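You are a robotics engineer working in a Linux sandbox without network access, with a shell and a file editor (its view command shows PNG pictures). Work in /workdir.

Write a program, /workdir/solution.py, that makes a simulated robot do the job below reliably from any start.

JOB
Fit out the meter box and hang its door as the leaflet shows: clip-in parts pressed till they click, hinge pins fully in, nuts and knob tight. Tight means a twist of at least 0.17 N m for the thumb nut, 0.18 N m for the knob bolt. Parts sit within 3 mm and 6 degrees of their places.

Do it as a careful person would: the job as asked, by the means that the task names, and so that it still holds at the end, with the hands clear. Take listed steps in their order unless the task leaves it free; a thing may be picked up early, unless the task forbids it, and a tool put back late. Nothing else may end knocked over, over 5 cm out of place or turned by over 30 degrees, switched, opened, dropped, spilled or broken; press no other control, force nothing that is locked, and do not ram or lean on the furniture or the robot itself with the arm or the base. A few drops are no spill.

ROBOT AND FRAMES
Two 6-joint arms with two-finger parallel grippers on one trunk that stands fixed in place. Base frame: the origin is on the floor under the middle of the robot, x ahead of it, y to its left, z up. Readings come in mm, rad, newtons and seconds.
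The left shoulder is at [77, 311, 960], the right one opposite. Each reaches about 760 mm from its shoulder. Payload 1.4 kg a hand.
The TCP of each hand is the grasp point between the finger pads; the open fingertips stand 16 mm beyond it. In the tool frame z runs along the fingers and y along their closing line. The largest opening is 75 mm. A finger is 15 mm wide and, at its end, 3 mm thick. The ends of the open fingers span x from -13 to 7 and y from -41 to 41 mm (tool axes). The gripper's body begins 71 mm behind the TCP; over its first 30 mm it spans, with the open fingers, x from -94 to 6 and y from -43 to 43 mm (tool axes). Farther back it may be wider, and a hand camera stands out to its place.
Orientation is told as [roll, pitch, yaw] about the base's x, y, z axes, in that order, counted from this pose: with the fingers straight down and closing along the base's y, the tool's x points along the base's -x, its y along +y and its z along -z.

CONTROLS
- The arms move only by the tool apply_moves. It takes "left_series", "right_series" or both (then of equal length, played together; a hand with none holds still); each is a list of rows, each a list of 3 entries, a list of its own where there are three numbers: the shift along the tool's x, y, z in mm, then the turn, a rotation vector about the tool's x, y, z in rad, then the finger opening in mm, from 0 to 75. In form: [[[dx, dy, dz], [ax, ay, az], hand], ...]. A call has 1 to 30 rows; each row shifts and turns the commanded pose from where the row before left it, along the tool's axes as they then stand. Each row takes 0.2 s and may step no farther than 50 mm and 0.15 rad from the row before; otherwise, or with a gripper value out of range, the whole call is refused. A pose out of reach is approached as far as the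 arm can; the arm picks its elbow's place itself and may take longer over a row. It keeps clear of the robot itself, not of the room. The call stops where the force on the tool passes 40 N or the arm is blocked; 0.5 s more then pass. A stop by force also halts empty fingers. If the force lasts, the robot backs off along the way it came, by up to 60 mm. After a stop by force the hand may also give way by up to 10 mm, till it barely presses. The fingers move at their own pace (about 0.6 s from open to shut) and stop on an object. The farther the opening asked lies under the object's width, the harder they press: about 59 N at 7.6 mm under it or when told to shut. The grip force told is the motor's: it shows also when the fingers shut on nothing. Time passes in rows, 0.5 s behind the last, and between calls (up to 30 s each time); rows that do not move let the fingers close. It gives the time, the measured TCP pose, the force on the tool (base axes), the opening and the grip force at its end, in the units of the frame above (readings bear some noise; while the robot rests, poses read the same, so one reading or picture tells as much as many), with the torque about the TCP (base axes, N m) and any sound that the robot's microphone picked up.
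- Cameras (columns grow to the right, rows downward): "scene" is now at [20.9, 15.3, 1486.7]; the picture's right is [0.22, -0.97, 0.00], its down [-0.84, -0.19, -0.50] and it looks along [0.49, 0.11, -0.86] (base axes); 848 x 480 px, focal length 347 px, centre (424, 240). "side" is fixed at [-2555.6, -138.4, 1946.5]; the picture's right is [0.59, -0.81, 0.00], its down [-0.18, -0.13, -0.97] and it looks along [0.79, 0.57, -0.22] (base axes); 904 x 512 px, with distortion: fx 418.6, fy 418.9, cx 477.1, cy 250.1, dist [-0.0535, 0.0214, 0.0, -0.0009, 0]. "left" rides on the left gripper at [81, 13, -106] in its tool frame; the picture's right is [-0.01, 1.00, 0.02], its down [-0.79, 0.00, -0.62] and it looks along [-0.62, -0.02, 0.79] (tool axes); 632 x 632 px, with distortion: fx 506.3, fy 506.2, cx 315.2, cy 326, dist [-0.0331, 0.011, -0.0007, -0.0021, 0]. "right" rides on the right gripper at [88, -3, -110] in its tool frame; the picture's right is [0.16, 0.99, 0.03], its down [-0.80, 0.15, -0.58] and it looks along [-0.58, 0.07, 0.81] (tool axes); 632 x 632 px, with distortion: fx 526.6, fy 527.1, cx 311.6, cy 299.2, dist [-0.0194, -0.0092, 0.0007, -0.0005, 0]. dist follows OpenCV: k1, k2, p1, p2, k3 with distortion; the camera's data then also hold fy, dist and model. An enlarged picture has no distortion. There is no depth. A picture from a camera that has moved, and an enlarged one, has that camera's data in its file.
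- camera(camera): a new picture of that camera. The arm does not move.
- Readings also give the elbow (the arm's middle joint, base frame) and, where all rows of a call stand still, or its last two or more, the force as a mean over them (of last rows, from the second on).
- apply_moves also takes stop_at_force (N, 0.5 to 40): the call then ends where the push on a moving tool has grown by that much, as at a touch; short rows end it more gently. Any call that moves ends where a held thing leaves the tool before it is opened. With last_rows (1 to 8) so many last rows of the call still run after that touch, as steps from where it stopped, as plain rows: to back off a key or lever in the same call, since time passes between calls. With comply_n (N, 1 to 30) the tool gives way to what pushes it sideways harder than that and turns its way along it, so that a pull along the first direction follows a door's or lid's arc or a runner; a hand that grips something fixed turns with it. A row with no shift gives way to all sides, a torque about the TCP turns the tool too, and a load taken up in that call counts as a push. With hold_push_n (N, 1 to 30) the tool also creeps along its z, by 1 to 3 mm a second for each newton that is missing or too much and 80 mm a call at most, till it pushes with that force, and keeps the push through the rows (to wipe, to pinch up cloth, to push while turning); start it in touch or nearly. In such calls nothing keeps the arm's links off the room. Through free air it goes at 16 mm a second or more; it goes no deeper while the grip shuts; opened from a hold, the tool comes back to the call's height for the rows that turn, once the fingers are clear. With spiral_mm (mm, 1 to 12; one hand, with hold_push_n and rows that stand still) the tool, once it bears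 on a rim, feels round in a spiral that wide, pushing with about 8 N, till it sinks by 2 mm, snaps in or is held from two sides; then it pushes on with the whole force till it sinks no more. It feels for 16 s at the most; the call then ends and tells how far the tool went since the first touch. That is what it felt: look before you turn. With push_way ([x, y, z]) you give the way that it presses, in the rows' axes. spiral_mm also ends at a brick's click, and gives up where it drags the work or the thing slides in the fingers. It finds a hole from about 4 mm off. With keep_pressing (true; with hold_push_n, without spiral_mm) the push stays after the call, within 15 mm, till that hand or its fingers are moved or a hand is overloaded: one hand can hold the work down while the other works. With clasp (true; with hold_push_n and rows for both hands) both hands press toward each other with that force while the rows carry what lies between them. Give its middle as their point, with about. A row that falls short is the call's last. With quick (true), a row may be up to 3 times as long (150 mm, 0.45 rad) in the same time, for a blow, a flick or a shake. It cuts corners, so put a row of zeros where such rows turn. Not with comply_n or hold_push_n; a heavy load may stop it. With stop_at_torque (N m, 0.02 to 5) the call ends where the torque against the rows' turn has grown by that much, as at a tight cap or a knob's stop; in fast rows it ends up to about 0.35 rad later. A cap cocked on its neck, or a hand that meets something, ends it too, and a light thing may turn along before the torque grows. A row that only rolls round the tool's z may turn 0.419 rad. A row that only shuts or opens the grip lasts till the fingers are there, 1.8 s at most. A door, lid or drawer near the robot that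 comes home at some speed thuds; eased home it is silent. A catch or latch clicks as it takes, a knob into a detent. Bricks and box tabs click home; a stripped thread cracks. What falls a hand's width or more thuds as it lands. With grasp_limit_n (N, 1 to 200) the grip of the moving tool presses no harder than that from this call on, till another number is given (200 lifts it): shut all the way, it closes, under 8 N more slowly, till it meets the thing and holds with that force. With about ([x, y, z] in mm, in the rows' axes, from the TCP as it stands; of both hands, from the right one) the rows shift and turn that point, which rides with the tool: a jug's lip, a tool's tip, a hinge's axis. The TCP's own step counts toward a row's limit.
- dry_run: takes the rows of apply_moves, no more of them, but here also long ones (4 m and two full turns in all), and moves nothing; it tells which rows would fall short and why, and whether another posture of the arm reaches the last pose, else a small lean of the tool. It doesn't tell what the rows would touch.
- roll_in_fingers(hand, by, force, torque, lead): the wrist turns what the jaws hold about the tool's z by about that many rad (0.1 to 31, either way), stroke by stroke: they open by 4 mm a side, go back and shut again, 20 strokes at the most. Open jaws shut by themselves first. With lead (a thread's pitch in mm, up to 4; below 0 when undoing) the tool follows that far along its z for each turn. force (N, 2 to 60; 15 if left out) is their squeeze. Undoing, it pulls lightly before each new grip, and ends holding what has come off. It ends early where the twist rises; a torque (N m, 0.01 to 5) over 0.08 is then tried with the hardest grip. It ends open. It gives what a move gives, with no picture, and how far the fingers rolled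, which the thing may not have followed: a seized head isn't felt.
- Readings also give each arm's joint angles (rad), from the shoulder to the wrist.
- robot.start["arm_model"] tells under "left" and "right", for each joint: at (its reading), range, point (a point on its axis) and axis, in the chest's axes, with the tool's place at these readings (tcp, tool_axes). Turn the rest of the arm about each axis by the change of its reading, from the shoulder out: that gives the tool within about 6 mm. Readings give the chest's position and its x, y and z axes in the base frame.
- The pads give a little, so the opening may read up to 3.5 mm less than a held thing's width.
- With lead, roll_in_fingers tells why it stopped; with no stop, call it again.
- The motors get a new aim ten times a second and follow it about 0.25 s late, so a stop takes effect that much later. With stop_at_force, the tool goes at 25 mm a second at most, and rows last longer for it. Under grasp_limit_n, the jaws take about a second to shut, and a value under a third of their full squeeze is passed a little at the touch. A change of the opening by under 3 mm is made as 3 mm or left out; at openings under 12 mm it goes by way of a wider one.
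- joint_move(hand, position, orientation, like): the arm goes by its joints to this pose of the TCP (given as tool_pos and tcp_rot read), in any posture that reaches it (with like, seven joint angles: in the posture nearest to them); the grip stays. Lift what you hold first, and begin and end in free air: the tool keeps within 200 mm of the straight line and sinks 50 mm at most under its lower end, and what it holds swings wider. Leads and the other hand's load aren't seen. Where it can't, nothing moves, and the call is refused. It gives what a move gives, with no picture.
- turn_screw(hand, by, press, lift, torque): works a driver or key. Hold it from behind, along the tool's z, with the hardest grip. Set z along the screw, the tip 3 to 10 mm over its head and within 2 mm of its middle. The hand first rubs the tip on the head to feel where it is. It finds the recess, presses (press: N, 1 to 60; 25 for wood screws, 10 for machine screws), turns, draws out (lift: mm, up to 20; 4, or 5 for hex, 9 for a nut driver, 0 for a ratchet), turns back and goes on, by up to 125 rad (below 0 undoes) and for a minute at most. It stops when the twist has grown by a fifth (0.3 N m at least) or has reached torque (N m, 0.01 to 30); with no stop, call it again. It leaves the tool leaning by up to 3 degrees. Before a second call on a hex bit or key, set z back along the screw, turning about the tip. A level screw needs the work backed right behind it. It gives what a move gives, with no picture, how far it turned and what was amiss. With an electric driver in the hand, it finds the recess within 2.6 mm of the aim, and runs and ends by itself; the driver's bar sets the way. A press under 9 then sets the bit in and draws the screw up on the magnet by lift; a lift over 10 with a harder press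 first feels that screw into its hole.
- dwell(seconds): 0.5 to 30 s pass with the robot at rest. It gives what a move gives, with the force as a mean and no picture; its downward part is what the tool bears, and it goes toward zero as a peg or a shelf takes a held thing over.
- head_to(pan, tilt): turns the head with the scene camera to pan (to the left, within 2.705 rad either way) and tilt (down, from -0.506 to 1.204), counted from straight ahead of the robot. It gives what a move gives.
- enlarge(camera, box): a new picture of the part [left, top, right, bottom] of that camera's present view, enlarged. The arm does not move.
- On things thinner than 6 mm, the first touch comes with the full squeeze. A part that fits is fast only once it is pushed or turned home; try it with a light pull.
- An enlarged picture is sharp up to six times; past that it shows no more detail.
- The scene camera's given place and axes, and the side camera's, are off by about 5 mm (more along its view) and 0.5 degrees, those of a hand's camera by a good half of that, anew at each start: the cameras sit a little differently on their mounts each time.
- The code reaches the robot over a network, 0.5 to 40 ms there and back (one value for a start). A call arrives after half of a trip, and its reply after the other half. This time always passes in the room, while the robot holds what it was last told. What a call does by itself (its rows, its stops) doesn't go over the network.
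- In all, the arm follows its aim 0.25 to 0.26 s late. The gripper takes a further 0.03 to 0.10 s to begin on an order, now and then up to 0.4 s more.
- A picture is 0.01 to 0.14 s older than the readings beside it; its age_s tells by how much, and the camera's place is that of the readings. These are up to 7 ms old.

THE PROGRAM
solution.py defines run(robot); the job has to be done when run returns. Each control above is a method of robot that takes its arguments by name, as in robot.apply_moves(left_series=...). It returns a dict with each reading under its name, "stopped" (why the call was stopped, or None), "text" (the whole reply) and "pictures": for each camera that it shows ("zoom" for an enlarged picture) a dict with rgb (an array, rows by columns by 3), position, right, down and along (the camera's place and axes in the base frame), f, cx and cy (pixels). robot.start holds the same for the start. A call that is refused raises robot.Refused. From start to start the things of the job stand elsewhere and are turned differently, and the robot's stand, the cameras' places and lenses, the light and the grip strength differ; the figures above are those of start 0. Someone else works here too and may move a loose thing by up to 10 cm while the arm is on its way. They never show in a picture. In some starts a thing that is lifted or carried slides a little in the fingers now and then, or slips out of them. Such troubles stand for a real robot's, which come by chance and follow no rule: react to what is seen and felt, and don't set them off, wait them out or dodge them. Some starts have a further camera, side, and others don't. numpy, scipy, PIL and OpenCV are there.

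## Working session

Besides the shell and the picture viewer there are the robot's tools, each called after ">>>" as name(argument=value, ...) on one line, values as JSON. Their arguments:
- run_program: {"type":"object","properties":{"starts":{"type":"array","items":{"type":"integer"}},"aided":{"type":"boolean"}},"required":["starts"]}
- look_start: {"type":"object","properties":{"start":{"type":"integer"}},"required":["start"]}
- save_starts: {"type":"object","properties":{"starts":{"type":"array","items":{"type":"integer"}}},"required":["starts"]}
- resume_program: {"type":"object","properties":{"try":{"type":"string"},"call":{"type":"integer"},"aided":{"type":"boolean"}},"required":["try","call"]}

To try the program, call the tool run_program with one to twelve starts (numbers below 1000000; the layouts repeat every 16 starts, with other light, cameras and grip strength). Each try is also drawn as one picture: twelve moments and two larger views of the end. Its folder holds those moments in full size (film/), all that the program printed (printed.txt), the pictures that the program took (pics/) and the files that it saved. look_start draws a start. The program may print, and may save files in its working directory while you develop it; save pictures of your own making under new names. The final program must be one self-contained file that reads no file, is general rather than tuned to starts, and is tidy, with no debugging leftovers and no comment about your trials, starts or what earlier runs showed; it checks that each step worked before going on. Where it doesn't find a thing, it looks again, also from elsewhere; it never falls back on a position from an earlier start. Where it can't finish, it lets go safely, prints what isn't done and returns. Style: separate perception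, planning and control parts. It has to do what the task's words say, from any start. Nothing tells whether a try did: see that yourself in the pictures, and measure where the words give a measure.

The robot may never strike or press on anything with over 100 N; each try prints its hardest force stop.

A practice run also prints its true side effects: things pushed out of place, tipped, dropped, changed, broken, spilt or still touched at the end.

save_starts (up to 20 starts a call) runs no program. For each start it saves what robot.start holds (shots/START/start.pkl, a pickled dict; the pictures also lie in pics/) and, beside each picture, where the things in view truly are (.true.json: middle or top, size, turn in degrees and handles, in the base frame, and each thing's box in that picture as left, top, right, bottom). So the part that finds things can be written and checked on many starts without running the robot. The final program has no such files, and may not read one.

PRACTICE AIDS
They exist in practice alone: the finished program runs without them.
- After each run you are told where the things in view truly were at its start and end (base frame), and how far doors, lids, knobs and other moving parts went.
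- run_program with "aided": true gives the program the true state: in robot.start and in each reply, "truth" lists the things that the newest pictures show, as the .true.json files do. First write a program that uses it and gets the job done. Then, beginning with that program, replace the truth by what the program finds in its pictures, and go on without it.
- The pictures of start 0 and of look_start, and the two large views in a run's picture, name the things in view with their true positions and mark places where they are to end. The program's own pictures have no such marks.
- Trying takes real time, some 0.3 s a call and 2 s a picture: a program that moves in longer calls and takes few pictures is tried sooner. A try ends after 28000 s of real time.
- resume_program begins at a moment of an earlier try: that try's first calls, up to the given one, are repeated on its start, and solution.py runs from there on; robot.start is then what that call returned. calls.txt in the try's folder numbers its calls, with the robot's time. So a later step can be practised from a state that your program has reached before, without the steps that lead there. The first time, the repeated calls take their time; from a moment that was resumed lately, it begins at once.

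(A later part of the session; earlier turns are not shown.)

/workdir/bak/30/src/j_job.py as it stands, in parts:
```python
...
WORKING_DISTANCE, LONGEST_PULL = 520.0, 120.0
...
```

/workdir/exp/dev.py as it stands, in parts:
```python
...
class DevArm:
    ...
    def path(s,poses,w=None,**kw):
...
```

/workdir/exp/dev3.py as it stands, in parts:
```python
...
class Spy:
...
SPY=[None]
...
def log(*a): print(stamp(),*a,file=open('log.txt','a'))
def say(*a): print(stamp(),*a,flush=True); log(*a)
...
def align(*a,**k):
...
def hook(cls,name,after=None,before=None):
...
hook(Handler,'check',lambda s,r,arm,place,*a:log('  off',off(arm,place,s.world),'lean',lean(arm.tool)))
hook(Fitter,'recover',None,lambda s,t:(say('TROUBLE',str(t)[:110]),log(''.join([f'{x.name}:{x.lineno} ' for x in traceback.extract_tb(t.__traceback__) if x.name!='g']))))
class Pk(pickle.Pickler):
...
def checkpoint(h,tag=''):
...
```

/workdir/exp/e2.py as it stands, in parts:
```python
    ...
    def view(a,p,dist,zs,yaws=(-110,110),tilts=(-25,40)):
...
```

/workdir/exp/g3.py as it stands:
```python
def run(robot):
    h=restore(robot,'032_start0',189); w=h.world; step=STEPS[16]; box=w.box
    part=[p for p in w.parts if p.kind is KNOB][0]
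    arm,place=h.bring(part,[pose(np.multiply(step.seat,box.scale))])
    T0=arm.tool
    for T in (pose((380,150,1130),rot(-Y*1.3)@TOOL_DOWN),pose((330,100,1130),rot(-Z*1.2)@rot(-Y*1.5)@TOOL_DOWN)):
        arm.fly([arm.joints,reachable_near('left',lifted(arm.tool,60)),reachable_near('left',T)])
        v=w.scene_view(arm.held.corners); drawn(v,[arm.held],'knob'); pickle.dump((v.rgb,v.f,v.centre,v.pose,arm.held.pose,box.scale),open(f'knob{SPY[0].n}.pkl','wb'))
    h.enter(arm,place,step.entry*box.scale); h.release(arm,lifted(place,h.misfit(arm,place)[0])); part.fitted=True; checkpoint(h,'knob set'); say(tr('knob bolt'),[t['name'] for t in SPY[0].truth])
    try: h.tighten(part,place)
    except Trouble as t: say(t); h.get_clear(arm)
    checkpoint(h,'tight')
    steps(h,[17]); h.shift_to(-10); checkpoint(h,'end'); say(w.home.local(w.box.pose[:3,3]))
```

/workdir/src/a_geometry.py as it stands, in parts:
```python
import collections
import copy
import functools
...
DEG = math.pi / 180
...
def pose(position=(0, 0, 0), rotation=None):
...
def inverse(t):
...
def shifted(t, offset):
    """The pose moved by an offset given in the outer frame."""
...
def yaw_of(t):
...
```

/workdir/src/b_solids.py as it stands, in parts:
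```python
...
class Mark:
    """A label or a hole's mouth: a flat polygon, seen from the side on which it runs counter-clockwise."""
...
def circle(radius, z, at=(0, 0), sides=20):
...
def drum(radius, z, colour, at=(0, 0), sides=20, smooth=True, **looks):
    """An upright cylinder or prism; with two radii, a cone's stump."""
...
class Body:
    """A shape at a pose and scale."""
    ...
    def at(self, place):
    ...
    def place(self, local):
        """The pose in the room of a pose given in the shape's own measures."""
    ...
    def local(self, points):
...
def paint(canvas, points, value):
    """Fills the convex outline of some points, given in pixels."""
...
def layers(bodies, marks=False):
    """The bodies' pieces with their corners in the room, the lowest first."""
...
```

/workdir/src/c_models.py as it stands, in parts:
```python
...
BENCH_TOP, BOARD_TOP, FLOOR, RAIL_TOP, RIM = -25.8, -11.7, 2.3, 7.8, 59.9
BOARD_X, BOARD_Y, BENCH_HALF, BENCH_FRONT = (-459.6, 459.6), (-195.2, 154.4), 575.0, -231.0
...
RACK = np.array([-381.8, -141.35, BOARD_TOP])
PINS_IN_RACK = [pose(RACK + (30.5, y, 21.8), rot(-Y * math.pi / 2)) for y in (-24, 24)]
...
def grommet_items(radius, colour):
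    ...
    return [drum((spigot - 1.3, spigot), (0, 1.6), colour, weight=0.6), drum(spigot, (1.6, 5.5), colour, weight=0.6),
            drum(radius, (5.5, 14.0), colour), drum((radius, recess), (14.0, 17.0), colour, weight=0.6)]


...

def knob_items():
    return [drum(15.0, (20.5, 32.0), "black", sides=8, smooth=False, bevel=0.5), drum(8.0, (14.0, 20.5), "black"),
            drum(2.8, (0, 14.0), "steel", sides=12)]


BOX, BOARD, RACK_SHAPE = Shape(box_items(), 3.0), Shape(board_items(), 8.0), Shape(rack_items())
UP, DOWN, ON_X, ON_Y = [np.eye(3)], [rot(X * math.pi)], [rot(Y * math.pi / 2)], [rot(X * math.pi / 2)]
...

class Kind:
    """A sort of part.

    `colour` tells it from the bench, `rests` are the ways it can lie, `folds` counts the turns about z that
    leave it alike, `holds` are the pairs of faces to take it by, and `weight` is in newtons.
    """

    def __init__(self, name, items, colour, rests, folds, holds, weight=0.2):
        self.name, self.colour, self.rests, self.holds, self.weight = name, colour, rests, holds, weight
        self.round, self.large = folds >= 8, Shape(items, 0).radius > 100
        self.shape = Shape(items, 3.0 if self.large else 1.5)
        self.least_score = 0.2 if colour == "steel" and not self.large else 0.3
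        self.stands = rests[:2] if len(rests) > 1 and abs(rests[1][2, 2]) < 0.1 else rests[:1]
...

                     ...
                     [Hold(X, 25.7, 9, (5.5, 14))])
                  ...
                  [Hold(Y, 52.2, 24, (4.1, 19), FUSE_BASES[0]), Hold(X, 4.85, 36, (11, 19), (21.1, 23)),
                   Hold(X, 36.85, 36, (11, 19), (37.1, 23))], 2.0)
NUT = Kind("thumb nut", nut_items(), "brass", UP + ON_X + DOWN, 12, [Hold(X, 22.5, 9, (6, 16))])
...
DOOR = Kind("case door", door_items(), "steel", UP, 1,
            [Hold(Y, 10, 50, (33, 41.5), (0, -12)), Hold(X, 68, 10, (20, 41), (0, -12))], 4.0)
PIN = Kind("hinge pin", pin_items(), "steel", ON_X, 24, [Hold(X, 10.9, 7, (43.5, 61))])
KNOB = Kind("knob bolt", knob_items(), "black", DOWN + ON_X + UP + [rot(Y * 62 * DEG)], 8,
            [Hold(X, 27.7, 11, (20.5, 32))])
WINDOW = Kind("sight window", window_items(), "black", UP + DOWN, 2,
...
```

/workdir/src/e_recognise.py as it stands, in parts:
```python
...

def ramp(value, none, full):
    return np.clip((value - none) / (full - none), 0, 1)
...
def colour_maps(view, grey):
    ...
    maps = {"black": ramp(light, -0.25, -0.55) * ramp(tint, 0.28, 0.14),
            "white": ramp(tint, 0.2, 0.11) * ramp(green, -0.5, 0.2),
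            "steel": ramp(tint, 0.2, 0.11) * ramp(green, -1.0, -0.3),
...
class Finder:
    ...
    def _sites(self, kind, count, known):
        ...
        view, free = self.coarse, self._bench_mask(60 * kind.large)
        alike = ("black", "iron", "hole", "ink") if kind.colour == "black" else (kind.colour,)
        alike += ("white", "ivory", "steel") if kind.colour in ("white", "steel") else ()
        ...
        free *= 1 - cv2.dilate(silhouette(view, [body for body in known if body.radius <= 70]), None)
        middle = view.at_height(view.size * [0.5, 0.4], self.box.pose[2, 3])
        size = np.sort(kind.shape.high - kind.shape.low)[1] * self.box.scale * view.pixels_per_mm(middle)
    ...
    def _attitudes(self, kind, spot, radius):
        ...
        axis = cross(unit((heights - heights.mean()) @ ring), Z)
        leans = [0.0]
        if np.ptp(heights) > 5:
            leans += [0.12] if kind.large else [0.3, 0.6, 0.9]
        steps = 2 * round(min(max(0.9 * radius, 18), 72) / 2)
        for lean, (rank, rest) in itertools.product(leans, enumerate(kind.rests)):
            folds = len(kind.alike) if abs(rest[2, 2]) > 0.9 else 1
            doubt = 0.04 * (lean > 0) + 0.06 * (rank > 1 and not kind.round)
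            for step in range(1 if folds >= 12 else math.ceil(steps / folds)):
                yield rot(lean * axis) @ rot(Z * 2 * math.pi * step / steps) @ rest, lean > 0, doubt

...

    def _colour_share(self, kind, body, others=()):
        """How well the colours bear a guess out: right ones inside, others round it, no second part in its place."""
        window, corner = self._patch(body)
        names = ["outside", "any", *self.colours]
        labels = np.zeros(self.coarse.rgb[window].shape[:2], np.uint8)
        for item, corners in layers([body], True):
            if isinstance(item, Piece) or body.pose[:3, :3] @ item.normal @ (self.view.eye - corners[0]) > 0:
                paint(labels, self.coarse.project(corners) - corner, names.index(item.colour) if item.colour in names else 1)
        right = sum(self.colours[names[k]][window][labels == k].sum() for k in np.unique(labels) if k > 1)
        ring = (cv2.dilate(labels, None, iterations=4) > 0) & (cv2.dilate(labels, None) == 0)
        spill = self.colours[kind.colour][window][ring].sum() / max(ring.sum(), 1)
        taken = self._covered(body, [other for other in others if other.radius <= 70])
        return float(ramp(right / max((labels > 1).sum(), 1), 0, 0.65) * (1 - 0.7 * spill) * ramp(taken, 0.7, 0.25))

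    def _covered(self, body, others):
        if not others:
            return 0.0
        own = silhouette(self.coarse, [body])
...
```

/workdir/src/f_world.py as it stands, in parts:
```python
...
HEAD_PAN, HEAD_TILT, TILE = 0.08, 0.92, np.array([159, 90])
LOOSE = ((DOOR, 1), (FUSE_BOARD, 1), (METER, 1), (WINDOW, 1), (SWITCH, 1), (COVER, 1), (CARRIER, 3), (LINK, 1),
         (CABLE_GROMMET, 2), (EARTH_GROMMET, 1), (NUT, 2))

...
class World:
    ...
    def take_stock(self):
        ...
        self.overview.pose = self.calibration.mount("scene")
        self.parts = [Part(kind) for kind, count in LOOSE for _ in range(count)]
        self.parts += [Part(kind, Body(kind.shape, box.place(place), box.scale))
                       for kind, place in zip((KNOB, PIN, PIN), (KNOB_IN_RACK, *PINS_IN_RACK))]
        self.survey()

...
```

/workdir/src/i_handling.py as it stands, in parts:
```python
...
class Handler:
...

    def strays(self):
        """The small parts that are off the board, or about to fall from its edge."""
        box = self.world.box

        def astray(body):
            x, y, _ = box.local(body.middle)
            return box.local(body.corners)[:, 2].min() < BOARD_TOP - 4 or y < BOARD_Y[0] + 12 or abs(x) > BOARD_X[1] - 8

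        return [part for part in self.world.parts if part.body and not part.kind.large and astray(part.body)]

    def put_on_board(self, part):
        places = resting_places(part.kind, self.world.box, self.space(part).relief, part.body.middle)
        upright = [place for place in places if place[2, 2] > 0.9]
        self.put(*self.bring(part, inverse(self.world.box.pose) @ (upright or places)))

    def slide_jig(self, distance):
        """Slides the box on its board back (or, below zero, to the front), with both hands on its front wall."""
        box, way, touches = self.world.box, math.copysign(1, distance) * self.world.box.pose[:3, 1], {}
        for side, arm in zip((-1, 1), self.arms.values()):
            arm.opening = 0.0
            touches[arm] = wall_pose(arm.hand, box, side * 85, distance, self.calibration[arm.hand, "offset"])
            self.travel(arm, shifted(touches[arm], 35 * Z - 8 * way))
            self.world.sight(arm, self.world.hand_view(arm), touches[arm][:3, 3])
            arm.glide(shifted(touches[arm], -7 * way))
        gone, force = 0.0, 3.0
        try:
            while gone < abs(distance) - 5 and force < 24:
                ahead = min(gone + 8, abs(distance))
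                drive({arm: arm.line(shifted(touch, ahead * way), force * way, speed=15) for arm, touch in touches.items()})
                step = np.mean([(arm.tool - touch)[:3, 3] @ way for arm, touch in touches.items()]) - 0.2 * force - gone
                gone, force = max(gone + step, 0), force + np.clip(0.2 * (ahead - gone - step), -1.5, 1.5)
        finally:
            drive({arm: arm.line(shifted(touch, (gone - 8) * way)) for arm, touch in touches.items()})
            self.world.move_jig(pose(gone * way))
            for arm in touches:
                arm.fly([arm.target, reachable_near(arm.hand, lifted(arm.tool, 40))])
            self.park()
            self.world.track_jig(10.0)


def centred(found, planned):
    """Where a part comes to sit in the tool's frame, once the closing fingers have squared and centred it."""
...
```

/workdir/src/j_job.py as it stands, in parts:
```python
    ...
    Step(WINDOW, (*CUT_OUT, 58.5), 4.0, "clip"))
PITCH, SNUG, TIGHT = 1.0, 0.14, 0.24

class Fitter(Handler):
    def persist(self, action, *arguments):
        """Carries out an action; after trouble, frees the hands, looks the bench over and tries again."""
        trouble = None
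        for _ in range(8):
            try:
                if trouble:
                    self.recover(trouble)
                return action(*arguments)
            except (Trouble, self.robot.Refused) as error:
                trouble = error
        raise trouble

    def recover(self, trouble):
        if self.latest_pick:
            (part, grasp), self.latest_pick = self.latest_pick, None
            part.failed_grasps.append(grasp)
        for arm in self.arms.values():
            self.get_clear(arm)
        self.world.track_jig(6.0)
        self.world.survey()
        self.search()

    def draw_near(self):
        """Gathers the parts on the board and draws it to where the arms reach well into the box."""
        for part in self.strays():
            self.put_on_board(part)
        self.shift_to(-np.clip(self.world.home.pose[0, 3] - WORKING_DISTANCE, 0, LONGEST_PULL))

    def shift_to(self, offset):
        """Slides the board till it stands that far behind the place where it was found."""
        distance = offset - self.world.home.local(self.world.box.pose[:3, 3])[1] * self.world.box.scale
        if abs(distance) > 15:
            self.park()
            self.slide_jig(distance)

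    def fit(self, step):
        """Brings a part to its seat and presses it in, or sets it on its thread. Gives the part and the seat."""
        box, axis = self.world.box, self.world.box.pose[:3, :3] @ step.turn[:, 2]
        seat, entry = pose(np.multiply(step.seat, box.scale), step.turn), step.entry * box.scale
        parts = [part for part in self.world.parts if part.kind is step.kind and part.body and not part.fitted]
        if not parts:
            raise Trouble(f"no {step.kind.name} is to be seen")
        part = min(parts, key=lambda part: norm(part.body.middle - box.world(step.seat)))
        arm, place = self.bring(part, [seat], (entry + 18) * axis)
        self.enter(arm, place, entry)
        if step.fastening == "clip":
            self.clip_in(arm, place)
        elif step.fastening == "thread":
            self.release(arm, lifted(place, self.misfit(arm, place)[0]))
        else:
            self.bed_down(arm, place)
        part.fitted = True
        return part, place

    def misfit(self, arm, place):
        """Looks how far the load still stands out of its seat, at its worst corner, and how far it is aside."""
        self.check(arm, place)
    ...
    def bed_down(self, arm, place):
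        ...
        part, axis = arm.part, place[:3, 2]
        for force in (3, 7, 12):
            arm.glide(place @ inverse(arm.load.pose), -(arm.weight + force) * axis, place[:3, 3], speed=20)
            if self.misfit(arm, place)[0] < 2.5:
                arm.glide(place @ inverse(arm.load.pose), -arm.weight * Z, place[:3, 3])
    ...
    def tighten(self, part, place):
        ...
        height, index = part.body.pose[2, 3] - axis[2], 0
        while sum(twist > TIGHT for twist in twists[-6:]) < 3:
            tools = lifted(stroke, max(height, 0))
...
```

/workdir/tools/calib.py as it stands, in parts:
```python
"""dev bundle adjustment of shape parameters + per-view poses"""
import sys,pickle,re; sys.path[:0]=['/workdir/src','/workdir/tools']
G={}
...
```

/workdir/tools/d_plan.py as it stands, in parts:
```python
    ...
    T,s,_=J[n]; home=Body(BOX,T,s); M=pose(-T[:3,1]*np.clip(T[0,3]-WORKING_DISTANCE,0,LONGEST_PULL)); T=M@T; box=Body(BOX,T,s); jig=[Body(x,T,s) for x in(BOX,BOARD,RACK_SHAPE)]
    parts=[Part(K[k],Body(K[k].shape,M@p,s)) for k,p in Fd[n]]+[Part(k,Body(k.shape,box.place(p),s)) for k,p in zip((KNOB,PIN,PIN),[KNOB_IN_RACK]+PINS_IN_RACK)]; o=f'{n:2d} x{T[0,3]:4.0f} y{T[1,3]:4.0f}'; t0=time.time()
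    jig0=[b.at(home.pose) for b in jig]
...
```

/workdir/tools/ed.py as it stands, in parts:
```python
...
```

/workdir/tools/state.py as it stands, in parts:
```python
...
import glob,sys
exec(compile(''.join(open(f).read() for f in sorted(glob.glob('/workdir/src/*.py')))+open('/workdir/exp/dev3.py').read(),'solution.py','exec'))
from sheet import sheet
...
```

View /tmp/s.jpg

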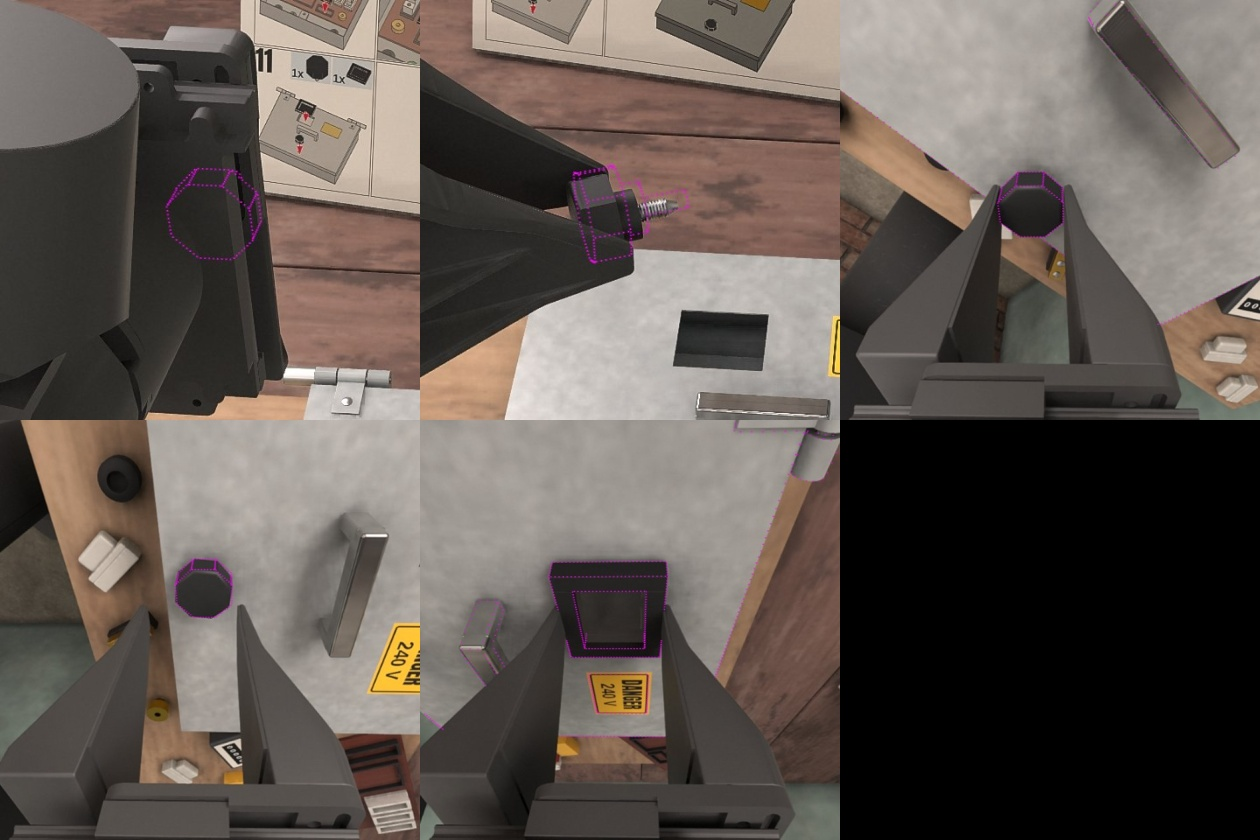

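```bash
cd /workdir
cat > /tmp/e.py <<'E'
import sys; sys.path.insert(0,'/workdir/tools')
from ed import *
cut('src/c_models.py','def knob_items','BOX, BOARD, RACK_SHAPE','''def knob_items():
    return [drum(15.0, (19.0, 32.0), "grey", sides=8, smooth=False, bevel=0.5), drum(10.0, (14.0, 19.0), "grey"),
            drum(2.8, (3.0, 14.0), "steel", sides=12), drum((1.2, 2.8), (0, 3.0), "steel", sides=12)]


''')
sub('src/c_models.py','knob_items(), "black"','knob_items(), "grey"')
sub('src/c_models.py','Hold(X, 27.7, 11, (20.5, 32))','Hold(X, 29.0, 11, (19, 32))')
sub('src/c_models.py','''drum((radius, recess), (14.0, 17.0), colour, weight=0.6)]''','''drum((radius, recess), (14.0, 17.0), colour, weight=0.6),
            Mark(circle(recess, 17.0), "hole", weight=0)]''')
sub('src/e_recognise.py','''            "white":''','''            "grey": ramp(tint, 0.24, 0.13) * ramp(light, 0.4, 0.1),
            "white":''')
E
python3 /tmp/e.py; cat > /tmp/t.py <<'E'
import sys; sys.path.insert(0,'/workdir/tools')
from calib import *
rgb,f,c,P,H,s=pickle.load(open('/workdir/runs/035_start0/knob204.pkl','rb'))
v=View(dict(rgb=rgb,f=f,cx=c[0]+.5,cy=c[1]+.5),P); b=Body(KNOB.shape,H,s)
fit=align([v],[b],spread([2,2,2],0.03)); b=b.at(fit.motion@H); print(fit.score)
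def cr(v,b,r,z):
    x,y=v.project(b.middle).astype(int); im=cv2.resize(v.rgb[y-r:y+r,x-r:x+r],None,fx=z,fy=z,interpolation=cv2.INTER_CUBIC); im=((im/255)**.6*255).astype(np.uint8)
    for u in (EdgeSet(v,[b],[],np.zeros(3),3000).pixels-(x-r,y-r)+.5)*z: cv2.circle(im,tuple(u.astype(int).tolist()),1,(255,0,255),-1)
    return im
ims=[cr(v,b,100,2.4)]
J=pickle.load(open('/workdir/data/jigs2.pkl','rb'))
for n in (1,10):
    S=pickle.load(open(f'/workdir/data/scene{n}.pkl','rb')); T,s,C=J[n]; m=View(stitch(S[1:]),C); box=Body(BOX,T,s)
    fs=[(align([m],[b],spread([5,5,0],[0,0,.2])),b) for b in [Body(KNOB.shape,box.place(pose(RACK+(x,-33,7.7))),s) for x in (55,62,69)]]
    fit,b=max(fs,key=lambda f:f[0].score); b=b.at(fit.motion@b.pose); print(fit.score,box.local(b.pose[:3,3])-RACK); ims.append(cr(m,b,60,4))
sheet(ims,3,'/tmp/s.jpg')
E
cd tools; python3 /tmp/t.py
```

```text
0.17691038430732747
0.3892076877164164 [ 67.25 -22.03   7.7 ]
0.42391436674655236 [ 60.07 -23.13   7.7 ]
```

View /tmp/s.jpg

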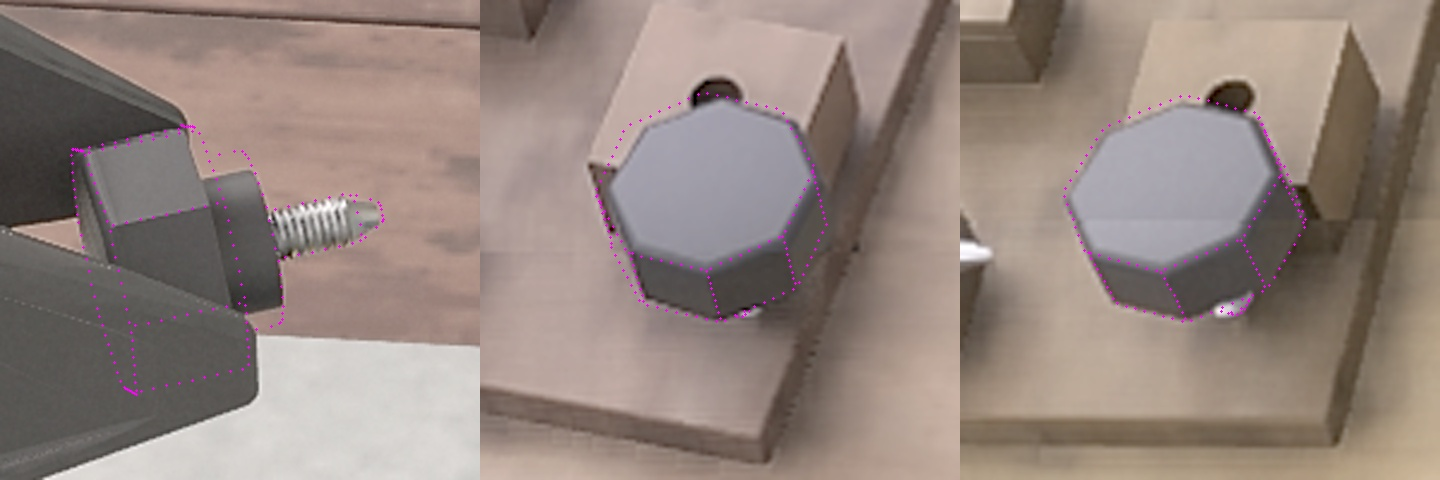

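```bash
cd /workdir && cat > /tmp/e.py <<'E'
import sys; sys.path.insert(0,'/workdir/tools')
from ed import *
sub('src/c_models.py','drum(15.0, (19.0, 32.0), "grey", sides=8, smooth=False, bevel=0.5), drum(10.0, (14.0, 19.0), "grey"),','drum(15.0, (20.0, 32.0), "grey", sides=8, smooth=False, bevel=0.5), drum(8.0, (14.0, 20.0), "grey"),')
sub('src/c_models.py','Hold(X, 29.0, 11, (19, 32))])','Hold(X, 29.0, 11, (20, 32))], leans=(-0.15, 0.4, 0.8))')
cut('src/c_models.py','class Kind','        self.round, self.large','''class Kind:
    """A sort of part.

    `colour` tells it from the bench, `rests` are the ways it can lie, `folds` counts the turns about z that
    leave it alike, `holds` are the pairs of faces to take it by, `weight` is in newtons, and `leans` are the
    angles by which it may tilt at a step in the ground.
    """

    def __init__(self, name, items, colour, rests, folds, holds, weight=0.2, leans=(0.3, 0.6, 0.9)):
        self.name, self.colour, self.rests, self.holds = name, colour, rests, holds
        self.weight, self.leans = weight, leans
''')
sub('src/c_models.py','(37.1, 23))], 2.0)','(37.1, 23))], 2.0, (0.12,))')
sub('src/c_models.py','(0, -12))], 4.0)','(0, -12))], 4.5, (0.12,))')
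cut('src/e_recognise.py','        leans = [0.0]','        steps = 2','''        leans = (0.0, *kind.leans) if np.ptp(heights) > 5 else (0.0,)
''')
sub('src/e_recognise.py','0.04 * (lean > 0)','0.04 * (lean != 0)')
sub('src/e_recognise.py','@ rest, lean > 0, doubt','@ rest, lean != 0, doubt')
cut('src/e_recognise.py','        alike = ("black"','        middle = view.at_height','''        alike = LOOK_ALIKE.get(kind.colour, (kind.colour,))
        for item, corners in layers([body for body in known if body.radius > SMALL], True):
            if item.colour != "wood":
                paint(free, view.project(corners), 0.3 * (item.colour not in alike))
        free *= 1 - cv2.dilate(silhouette(view, [body for body in known if body.radius <= SMALL]), None)
''')
sub('src/e_recognise.py','other.radius <= 70','other.radius <= SMALL')
sub('src/e_recognise.py','''def ramp(''','''SMALL = 62.0
LOOK_ALIKE = {"black": ("black", "grey", "iron", "hole", "ink"), "grey": ("black", "grey", "iron", "hole", "ink", "steel"),
              "white": ("white", "ivory", "steel"), "steel": ("white", "ivory", "steel")}


def ramp(''')
cut('src/e_recognise.py','    def _colour_share','    def _covered','''    def _colour_share(self, kind, body, others=()):
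        """How well the colours bear a guess out: right ones inside, others round it, shade in holes, no second part."""
        window, corner = self._patch(body)
        names, light = ["outside", "any", "hole", *self.colours], self.coarse.rgb[window][..., 1] + 8.0
        labels = np.zeros(light.shape, np.uint8)
        for item, corners in layers([body], True):
            if isinstance(item, Piece) or body.pose[:3, :3] @ item.normal @ (self.view.eye - corners[0]) > 0:
                paint(labels, self.coarse.project(corners) - corner, names.index(item.colour) if item.colour in names else 1)
        right = sum(self.colours[names[k]][window][labels == k].sum() for k in np.unique(labels) if k > 2)
        ring = (cv2.dilate(labels, None, iterations=4) > 0) & (cv2.dilate(labels, None) == 0)
        spill = self.colours[kind.colour][window][ring].sum() / max(ring.sum(), 1)
        glare = light[labels == 2].mean() / light[labels > 0].mean() if kind.round and (labels == 2).any() else 0
        taken = self._covered(body, [other for other in others if other.radius <= SMALL])
        return float(ramp(right / max((labels > 2).sum(), 1), 0, 0.65) * (1 - 0.7 * spill) * ramp(taken, 0.7, 0.25)
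                     * (1 - 0.4 * ramp(glare, 0.98, 1.12)))

''')
sub('src/f_world.py','''LOOSE = ((DOOR, 1), (FUSE_BOARD, 1), (METER, 1), (WINDOW, 1), (SWITCH, 1), (COVER, 1), (CARRIER, 3), (LINK, 1),
         (CABLE_GROMMET, 2), (EARTH_GROMMET, 1), (NUT, 2))''','''KIT = ((DOOR, 1), (FUSE_BOARD, 1), (METER, 1), (WINDOW, 1), (KNOB, 1), (SWITCH, 1), (COVER, 1), (CARRIER, 3), (LINK, 1),
       (CABLE_GROMMET, 2), (EARTH_GROMMET, 1), (NUT, 2), (PIN, 2))''')
cut('src/f_world.py','        self.parts = [Part(kind) for kind, count in LOOSE','        self.survey()','''        self.parts = [Part(kind) for kind, count in KIT for _ in range(count)]
        for part, place in zip((part for part in self.parts if part.kind in (KNOB, PIN)), (KNOB_IN_RACK, *PINS_IN_RACK)):
            part.body = Body(part.kind.shape, box.place(place), box.scale)
''')
sub('tools/d_plan.py','in LOOSE','in KIT')
sub('tools/d_plan.py','for k,p in Fd[n]]',"for k,p in Fd[n] if k!='knob bolt']")
cut('src/i_handling.py','    def strays','def centred','''    def strays(self):
        """The small parts that would not ride safely on the board: off it, on its very edge, or apt to roll or topple."""
        box = self.world.box

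        def astray(part):
            (x, y, _), height = box.local(part.body.middle), box.local(part.body.corners)[:, 2].min() - BOARD_TOP
            unsteady = part.kind is KNOB or part.kind.round and abs(part.body.pose[2, 2]) < 0.9
            return height < -4 or y < BOARD_Y[0] + 5 or abs(x) > BOARD_X[1] - 5 or unsteady and height < 10

        return [part for part in self.world.parts if part.body and not (part.kind.large or part.fitted) and astray(part)]

    def put_on_board(self, part):
        places = resting_places(part.kind, self.world.box, self.space(part).relief, part.body.middle)
        upright = [place for place in places if place[2, 2] > 0.9]
        self.put(*self.bring(part, inverse(self.world.box.pose) @ (upright or places)))

    def slide_jig(self, offset):
        """Slides the box on its board, with both hands on its front wall, to some way before its first place."""
        box, home, touches = self.world.box, self.world.home, {}
        spots = np.array([(-85, -101, 0), (85, -101, 0)])
        distances = (home.world(spots) - box.world(spots)) @ home.pose[:3, 1] - offset
        if abs(distances.mean()) < 15:
            return
        way, lengths = np.sign(distances.mean()) * home.pose[:3, 1], np.sign(distances.mean()) * distances
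        self.park()
        for arm, x in zip(self.arms.values(), spots[:, 0]):
            arm.opening = 0.0
            touches[arm] = wall_pose(arm.hand, box, x, distances.mean(), self.calibration[arm.hand, "offset"])
            self.travel(arm, shifted(touches[arm], 35 * Z - 8 * way))
            self.world.sight(arm, self.world.hand_view(arm), touches[arm][:3, 3])
            arm.glide(shifted(touches[arm], -7 * way))
        gone, forces = 0.0, np.full(2, 3.0)
        try:
            while gone < lengths.mean() - 5 and forces.max() < 26:
                aims = lengths * min((gone + 8) / lengths.mean(), 1)
                drive({arm: arm.line(shifted(touches[arm], aim * way), force * way, speed=15)
                       for arm, aim, force in zip(touches, aims, forces)})
                reached = np.array([(arm.tool - touch)[:3, 3] @ way for arm, touch in touches.items()]) - 0.2 * forces
                gone, forces = max(reached.mean(), 0), np.maximum(forces + np.clip(0.2 * (aims - reached), -1.5, 1.5), 2)
        finally:
            drive({arm: arm.line(shifted(arm.tool, -10 * way)) for arm in touches})
            self.world.move_jig(pose(gone * way))
            for arm in touches:
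                arm.rise(40)
            self.park()
            self.world.track_jig(10.0)


''')
cut('src/j_job.py','    def draw_near','    def fit(','''    def draw_near(self):
        """Makes the parts safe on the board and draws it to where the arms reach well into the box."""
        world, tended = self.world, []
        while part := next((part for part in self.strays() if tended.count(part) < 2), None):
            tended.append(part)
            with contextlib.suppress(Trouble):
                self.persist(self.secure, part)
            if not self.strays():
                self.persist(self.look_round)
        self.persist(self.slide_jig, np.clip(world.home.pose[0, 3] - WORKING_DISTANCE, 0, LONGEST_PULL))
        self.persist(self.look_round)

    def secure(self, part):
        if part not in self.strays():
            return
        if part.kind is KNOB:
            box = self.world.box
            arm, place = self.bring(part, [inverse(box.pose) @ box.place(KNOB_IN_RACK)])
            self.enter(arm, place, 14 * box.scale)
            self.lower(arm, place)
        else:
            self.put_on_board(part)

    def carry_out(self, step):
        part, place = self.persist(self.fit, step)
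        if step.fastening == "thread":
            self.persist(self.tighten, part, place)

    def clear_up(self):
        """Frees the hands and slides the board back to where it stood."""
        self.persist(self.recover)
        self.persist(self.slide_jig, 8.0)

''')
cut('src/j_job.py','    def persist','    def draw_near','''    def persist(self, action, *arguments):
        """Carries out an action; after trouble, frees the hands, looks the bench over and tries again."""
        trouble = self.latest_pick = None
        for _ in range(8):
            try:
                if trouble:
                    self.recover()
                return action(*arguments)
            except (Trouble, self.robot.Refused) as error:
                trouble = error
        raise Trouble(str(trouble))

    def recover(self):
        if self.latest_pick:
            (part, grasp), self.latest_pick = self.latest_pick, None
            part.failed_grasps.append(grasp)
        for arm in self.arms.values():
            self.get_clear(arm)
        self.look_round()

    def look_round(self):
        self.park()
        self.world.track_jig(6.0)
        self.world.survey()
        self.search()

''')
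sub('src/j_job.py','PITCH, SNUG, TIGHT = 1.0, 0.14, 0.24','PITCH, SNUG, TIGHT, VERY_TIGHT = 1.0, 0.14, 0.24, 0.34')
sub('src/j_job.py','while sum(twist > TIGHT','while twists[-1] < VERY_TIGHT and sum(twist > TIGHT')
sub('src/j_job.py','for force in (3, 7, 12):','for force in (5, 8, 11):')
sub('src/j_job.py','[0] < 2.5:','[0] < (2.5 if part.kind.large else 1.2):')
sub('src/a_geometry.py','import copy','import contextlib\nimport copy')
open('/workdir/src/j_job.py','a').write('''

def run(robot):
    fitter, left_to_do = Fitter(robot), list(STEPS)
    try:
        fitter.get_bearings()
        fitter.persist(fitter.search)
        fitter.draw_near()
        while left_to_do:
            fitter.carry_out(left_to_do[0])
            del left_to_do[0]
        print("All parts are fitted.")
    except (Trouble, robot.Refused) as trouble:
        print(f"Stopped because {trouble}. Not done: {', '.join(step.kind.name for step in left_to_do)}.")
    try:
        if fitter.world.home:
            fitter.clear_up()
    except Trouble as trouble:
        print(f"The board is not back in its place: {trouble}.")
''')
sub('exp/dev3.py',"hook(Fitter,'recover',None,lambda s,t:(say('TROUBLE',str(t)[:110]),log(''.join([f'{x.name}:{x.lineno} ' for x in traceback.extract_tb(t.__traceback__) if x.name!='g']))))",
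"""def _ti(s,t): say('TROUBLE',str(t)[:100]); log(''.join([f'{x.name}:{x.lineno} ' for x in traceback.extract_stack()[-12:-1] if x.name!='g']))
Trouble.__init__=_ti
hook(Fitter,'carry_out',lambda s,r,st:checkpoint(s,st.kind.name))
hook(Fitter,'draw_near',lambda s,r:checkpoint(s,'pulled'),lambda s:checkpoint(s,'bearings'))
hook(Fitter,'clear_up',lambda s,r:(checkpoint(s,'end'),say('home off',s.world.home.local(s.world.box.pose[:3,3])[:2].round(),round((yaw_of(s.world.box.pose)-yaw_of(s.world.home.pose))/DEG,1),f'{time.time()-SPY[0].t0:.0f}s real')))
_run=run
def run(robot): SPY[0]=Spy(robot); _run(SPY[0])""")
E
python3 /tmp/e.py; python3 --version; ./mk.sh dev3.py; cd tools; export OMP_NUM_THREADS=1; python3 d_find.py 1 10 2 4 6 9 11 5 8
```

```text
Python 3.13.15
 1 do 59|6 bo 68|- me 58|- wi 74|- bo 33|28 sw 61|24 co 72|- ca 67 63 57|- li 61|4 gr 57 22(!159 t118/0)|10 gr 77|- nu 77 70|- 16s
10 do 65|2 bo 64|- me 61|- wi 83|- bo 36|34 sw 62|19 co 80|- ca 59 54 53|15 li 55|- gr 75 70|12 gr 62|- nu 60 34|- 15s
 2 do 68|- bo 67|- me 64|9 wi 75|- sw 53|26 co 80|- ca 60 58 52|- li 62|- gr 46 43|- gr 80|- nu 75 64|- 16s
 4 do 64|- bo 64|- me 61|8 wi 83|- sw 69|25 co 74|- ca 63 62 57|-14 li 60|- gr 49 48(!-1 t28/44)|10 gr 75|- nu 76 71|- 15s
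 6 do 60|-4 bo 62|- me 55|- wi 55|7 sw 64|24 co 74|- ca 69 59 47|- li 55|8 gr 74 58|- gr 73|- nu 61 31|- 15s
 9 do 56|-11 bo 69|- me 53|-6 wi 70|- sw 69|20 co 73|- ca 69 69 59|- li 56|-2 gr 76 76|- gr 75|- nu 76 57|- 16s
11 do 66|- bo 66|- me 64|-5 wi 78|- sw 69|19 co 65|- ca 71 63 57|- li 61|- gr 60 38|- gr 77|- nu 73 71|- 15s
 5 do 69|- bo 69|- me 55|13 wi 63|- sw 61|20 co 74|- ca 69 60 52|- li 66|- gr 76 76|- gr 63|- nu 71 70|- 14s
 8 do 65|- bo 69|- me 65|- wi 66|- sw 68|22 co 71|- ca 63 54 52|- li 46|- gr 76 76|18 gr 65|- nu 70 58|- 14s
```

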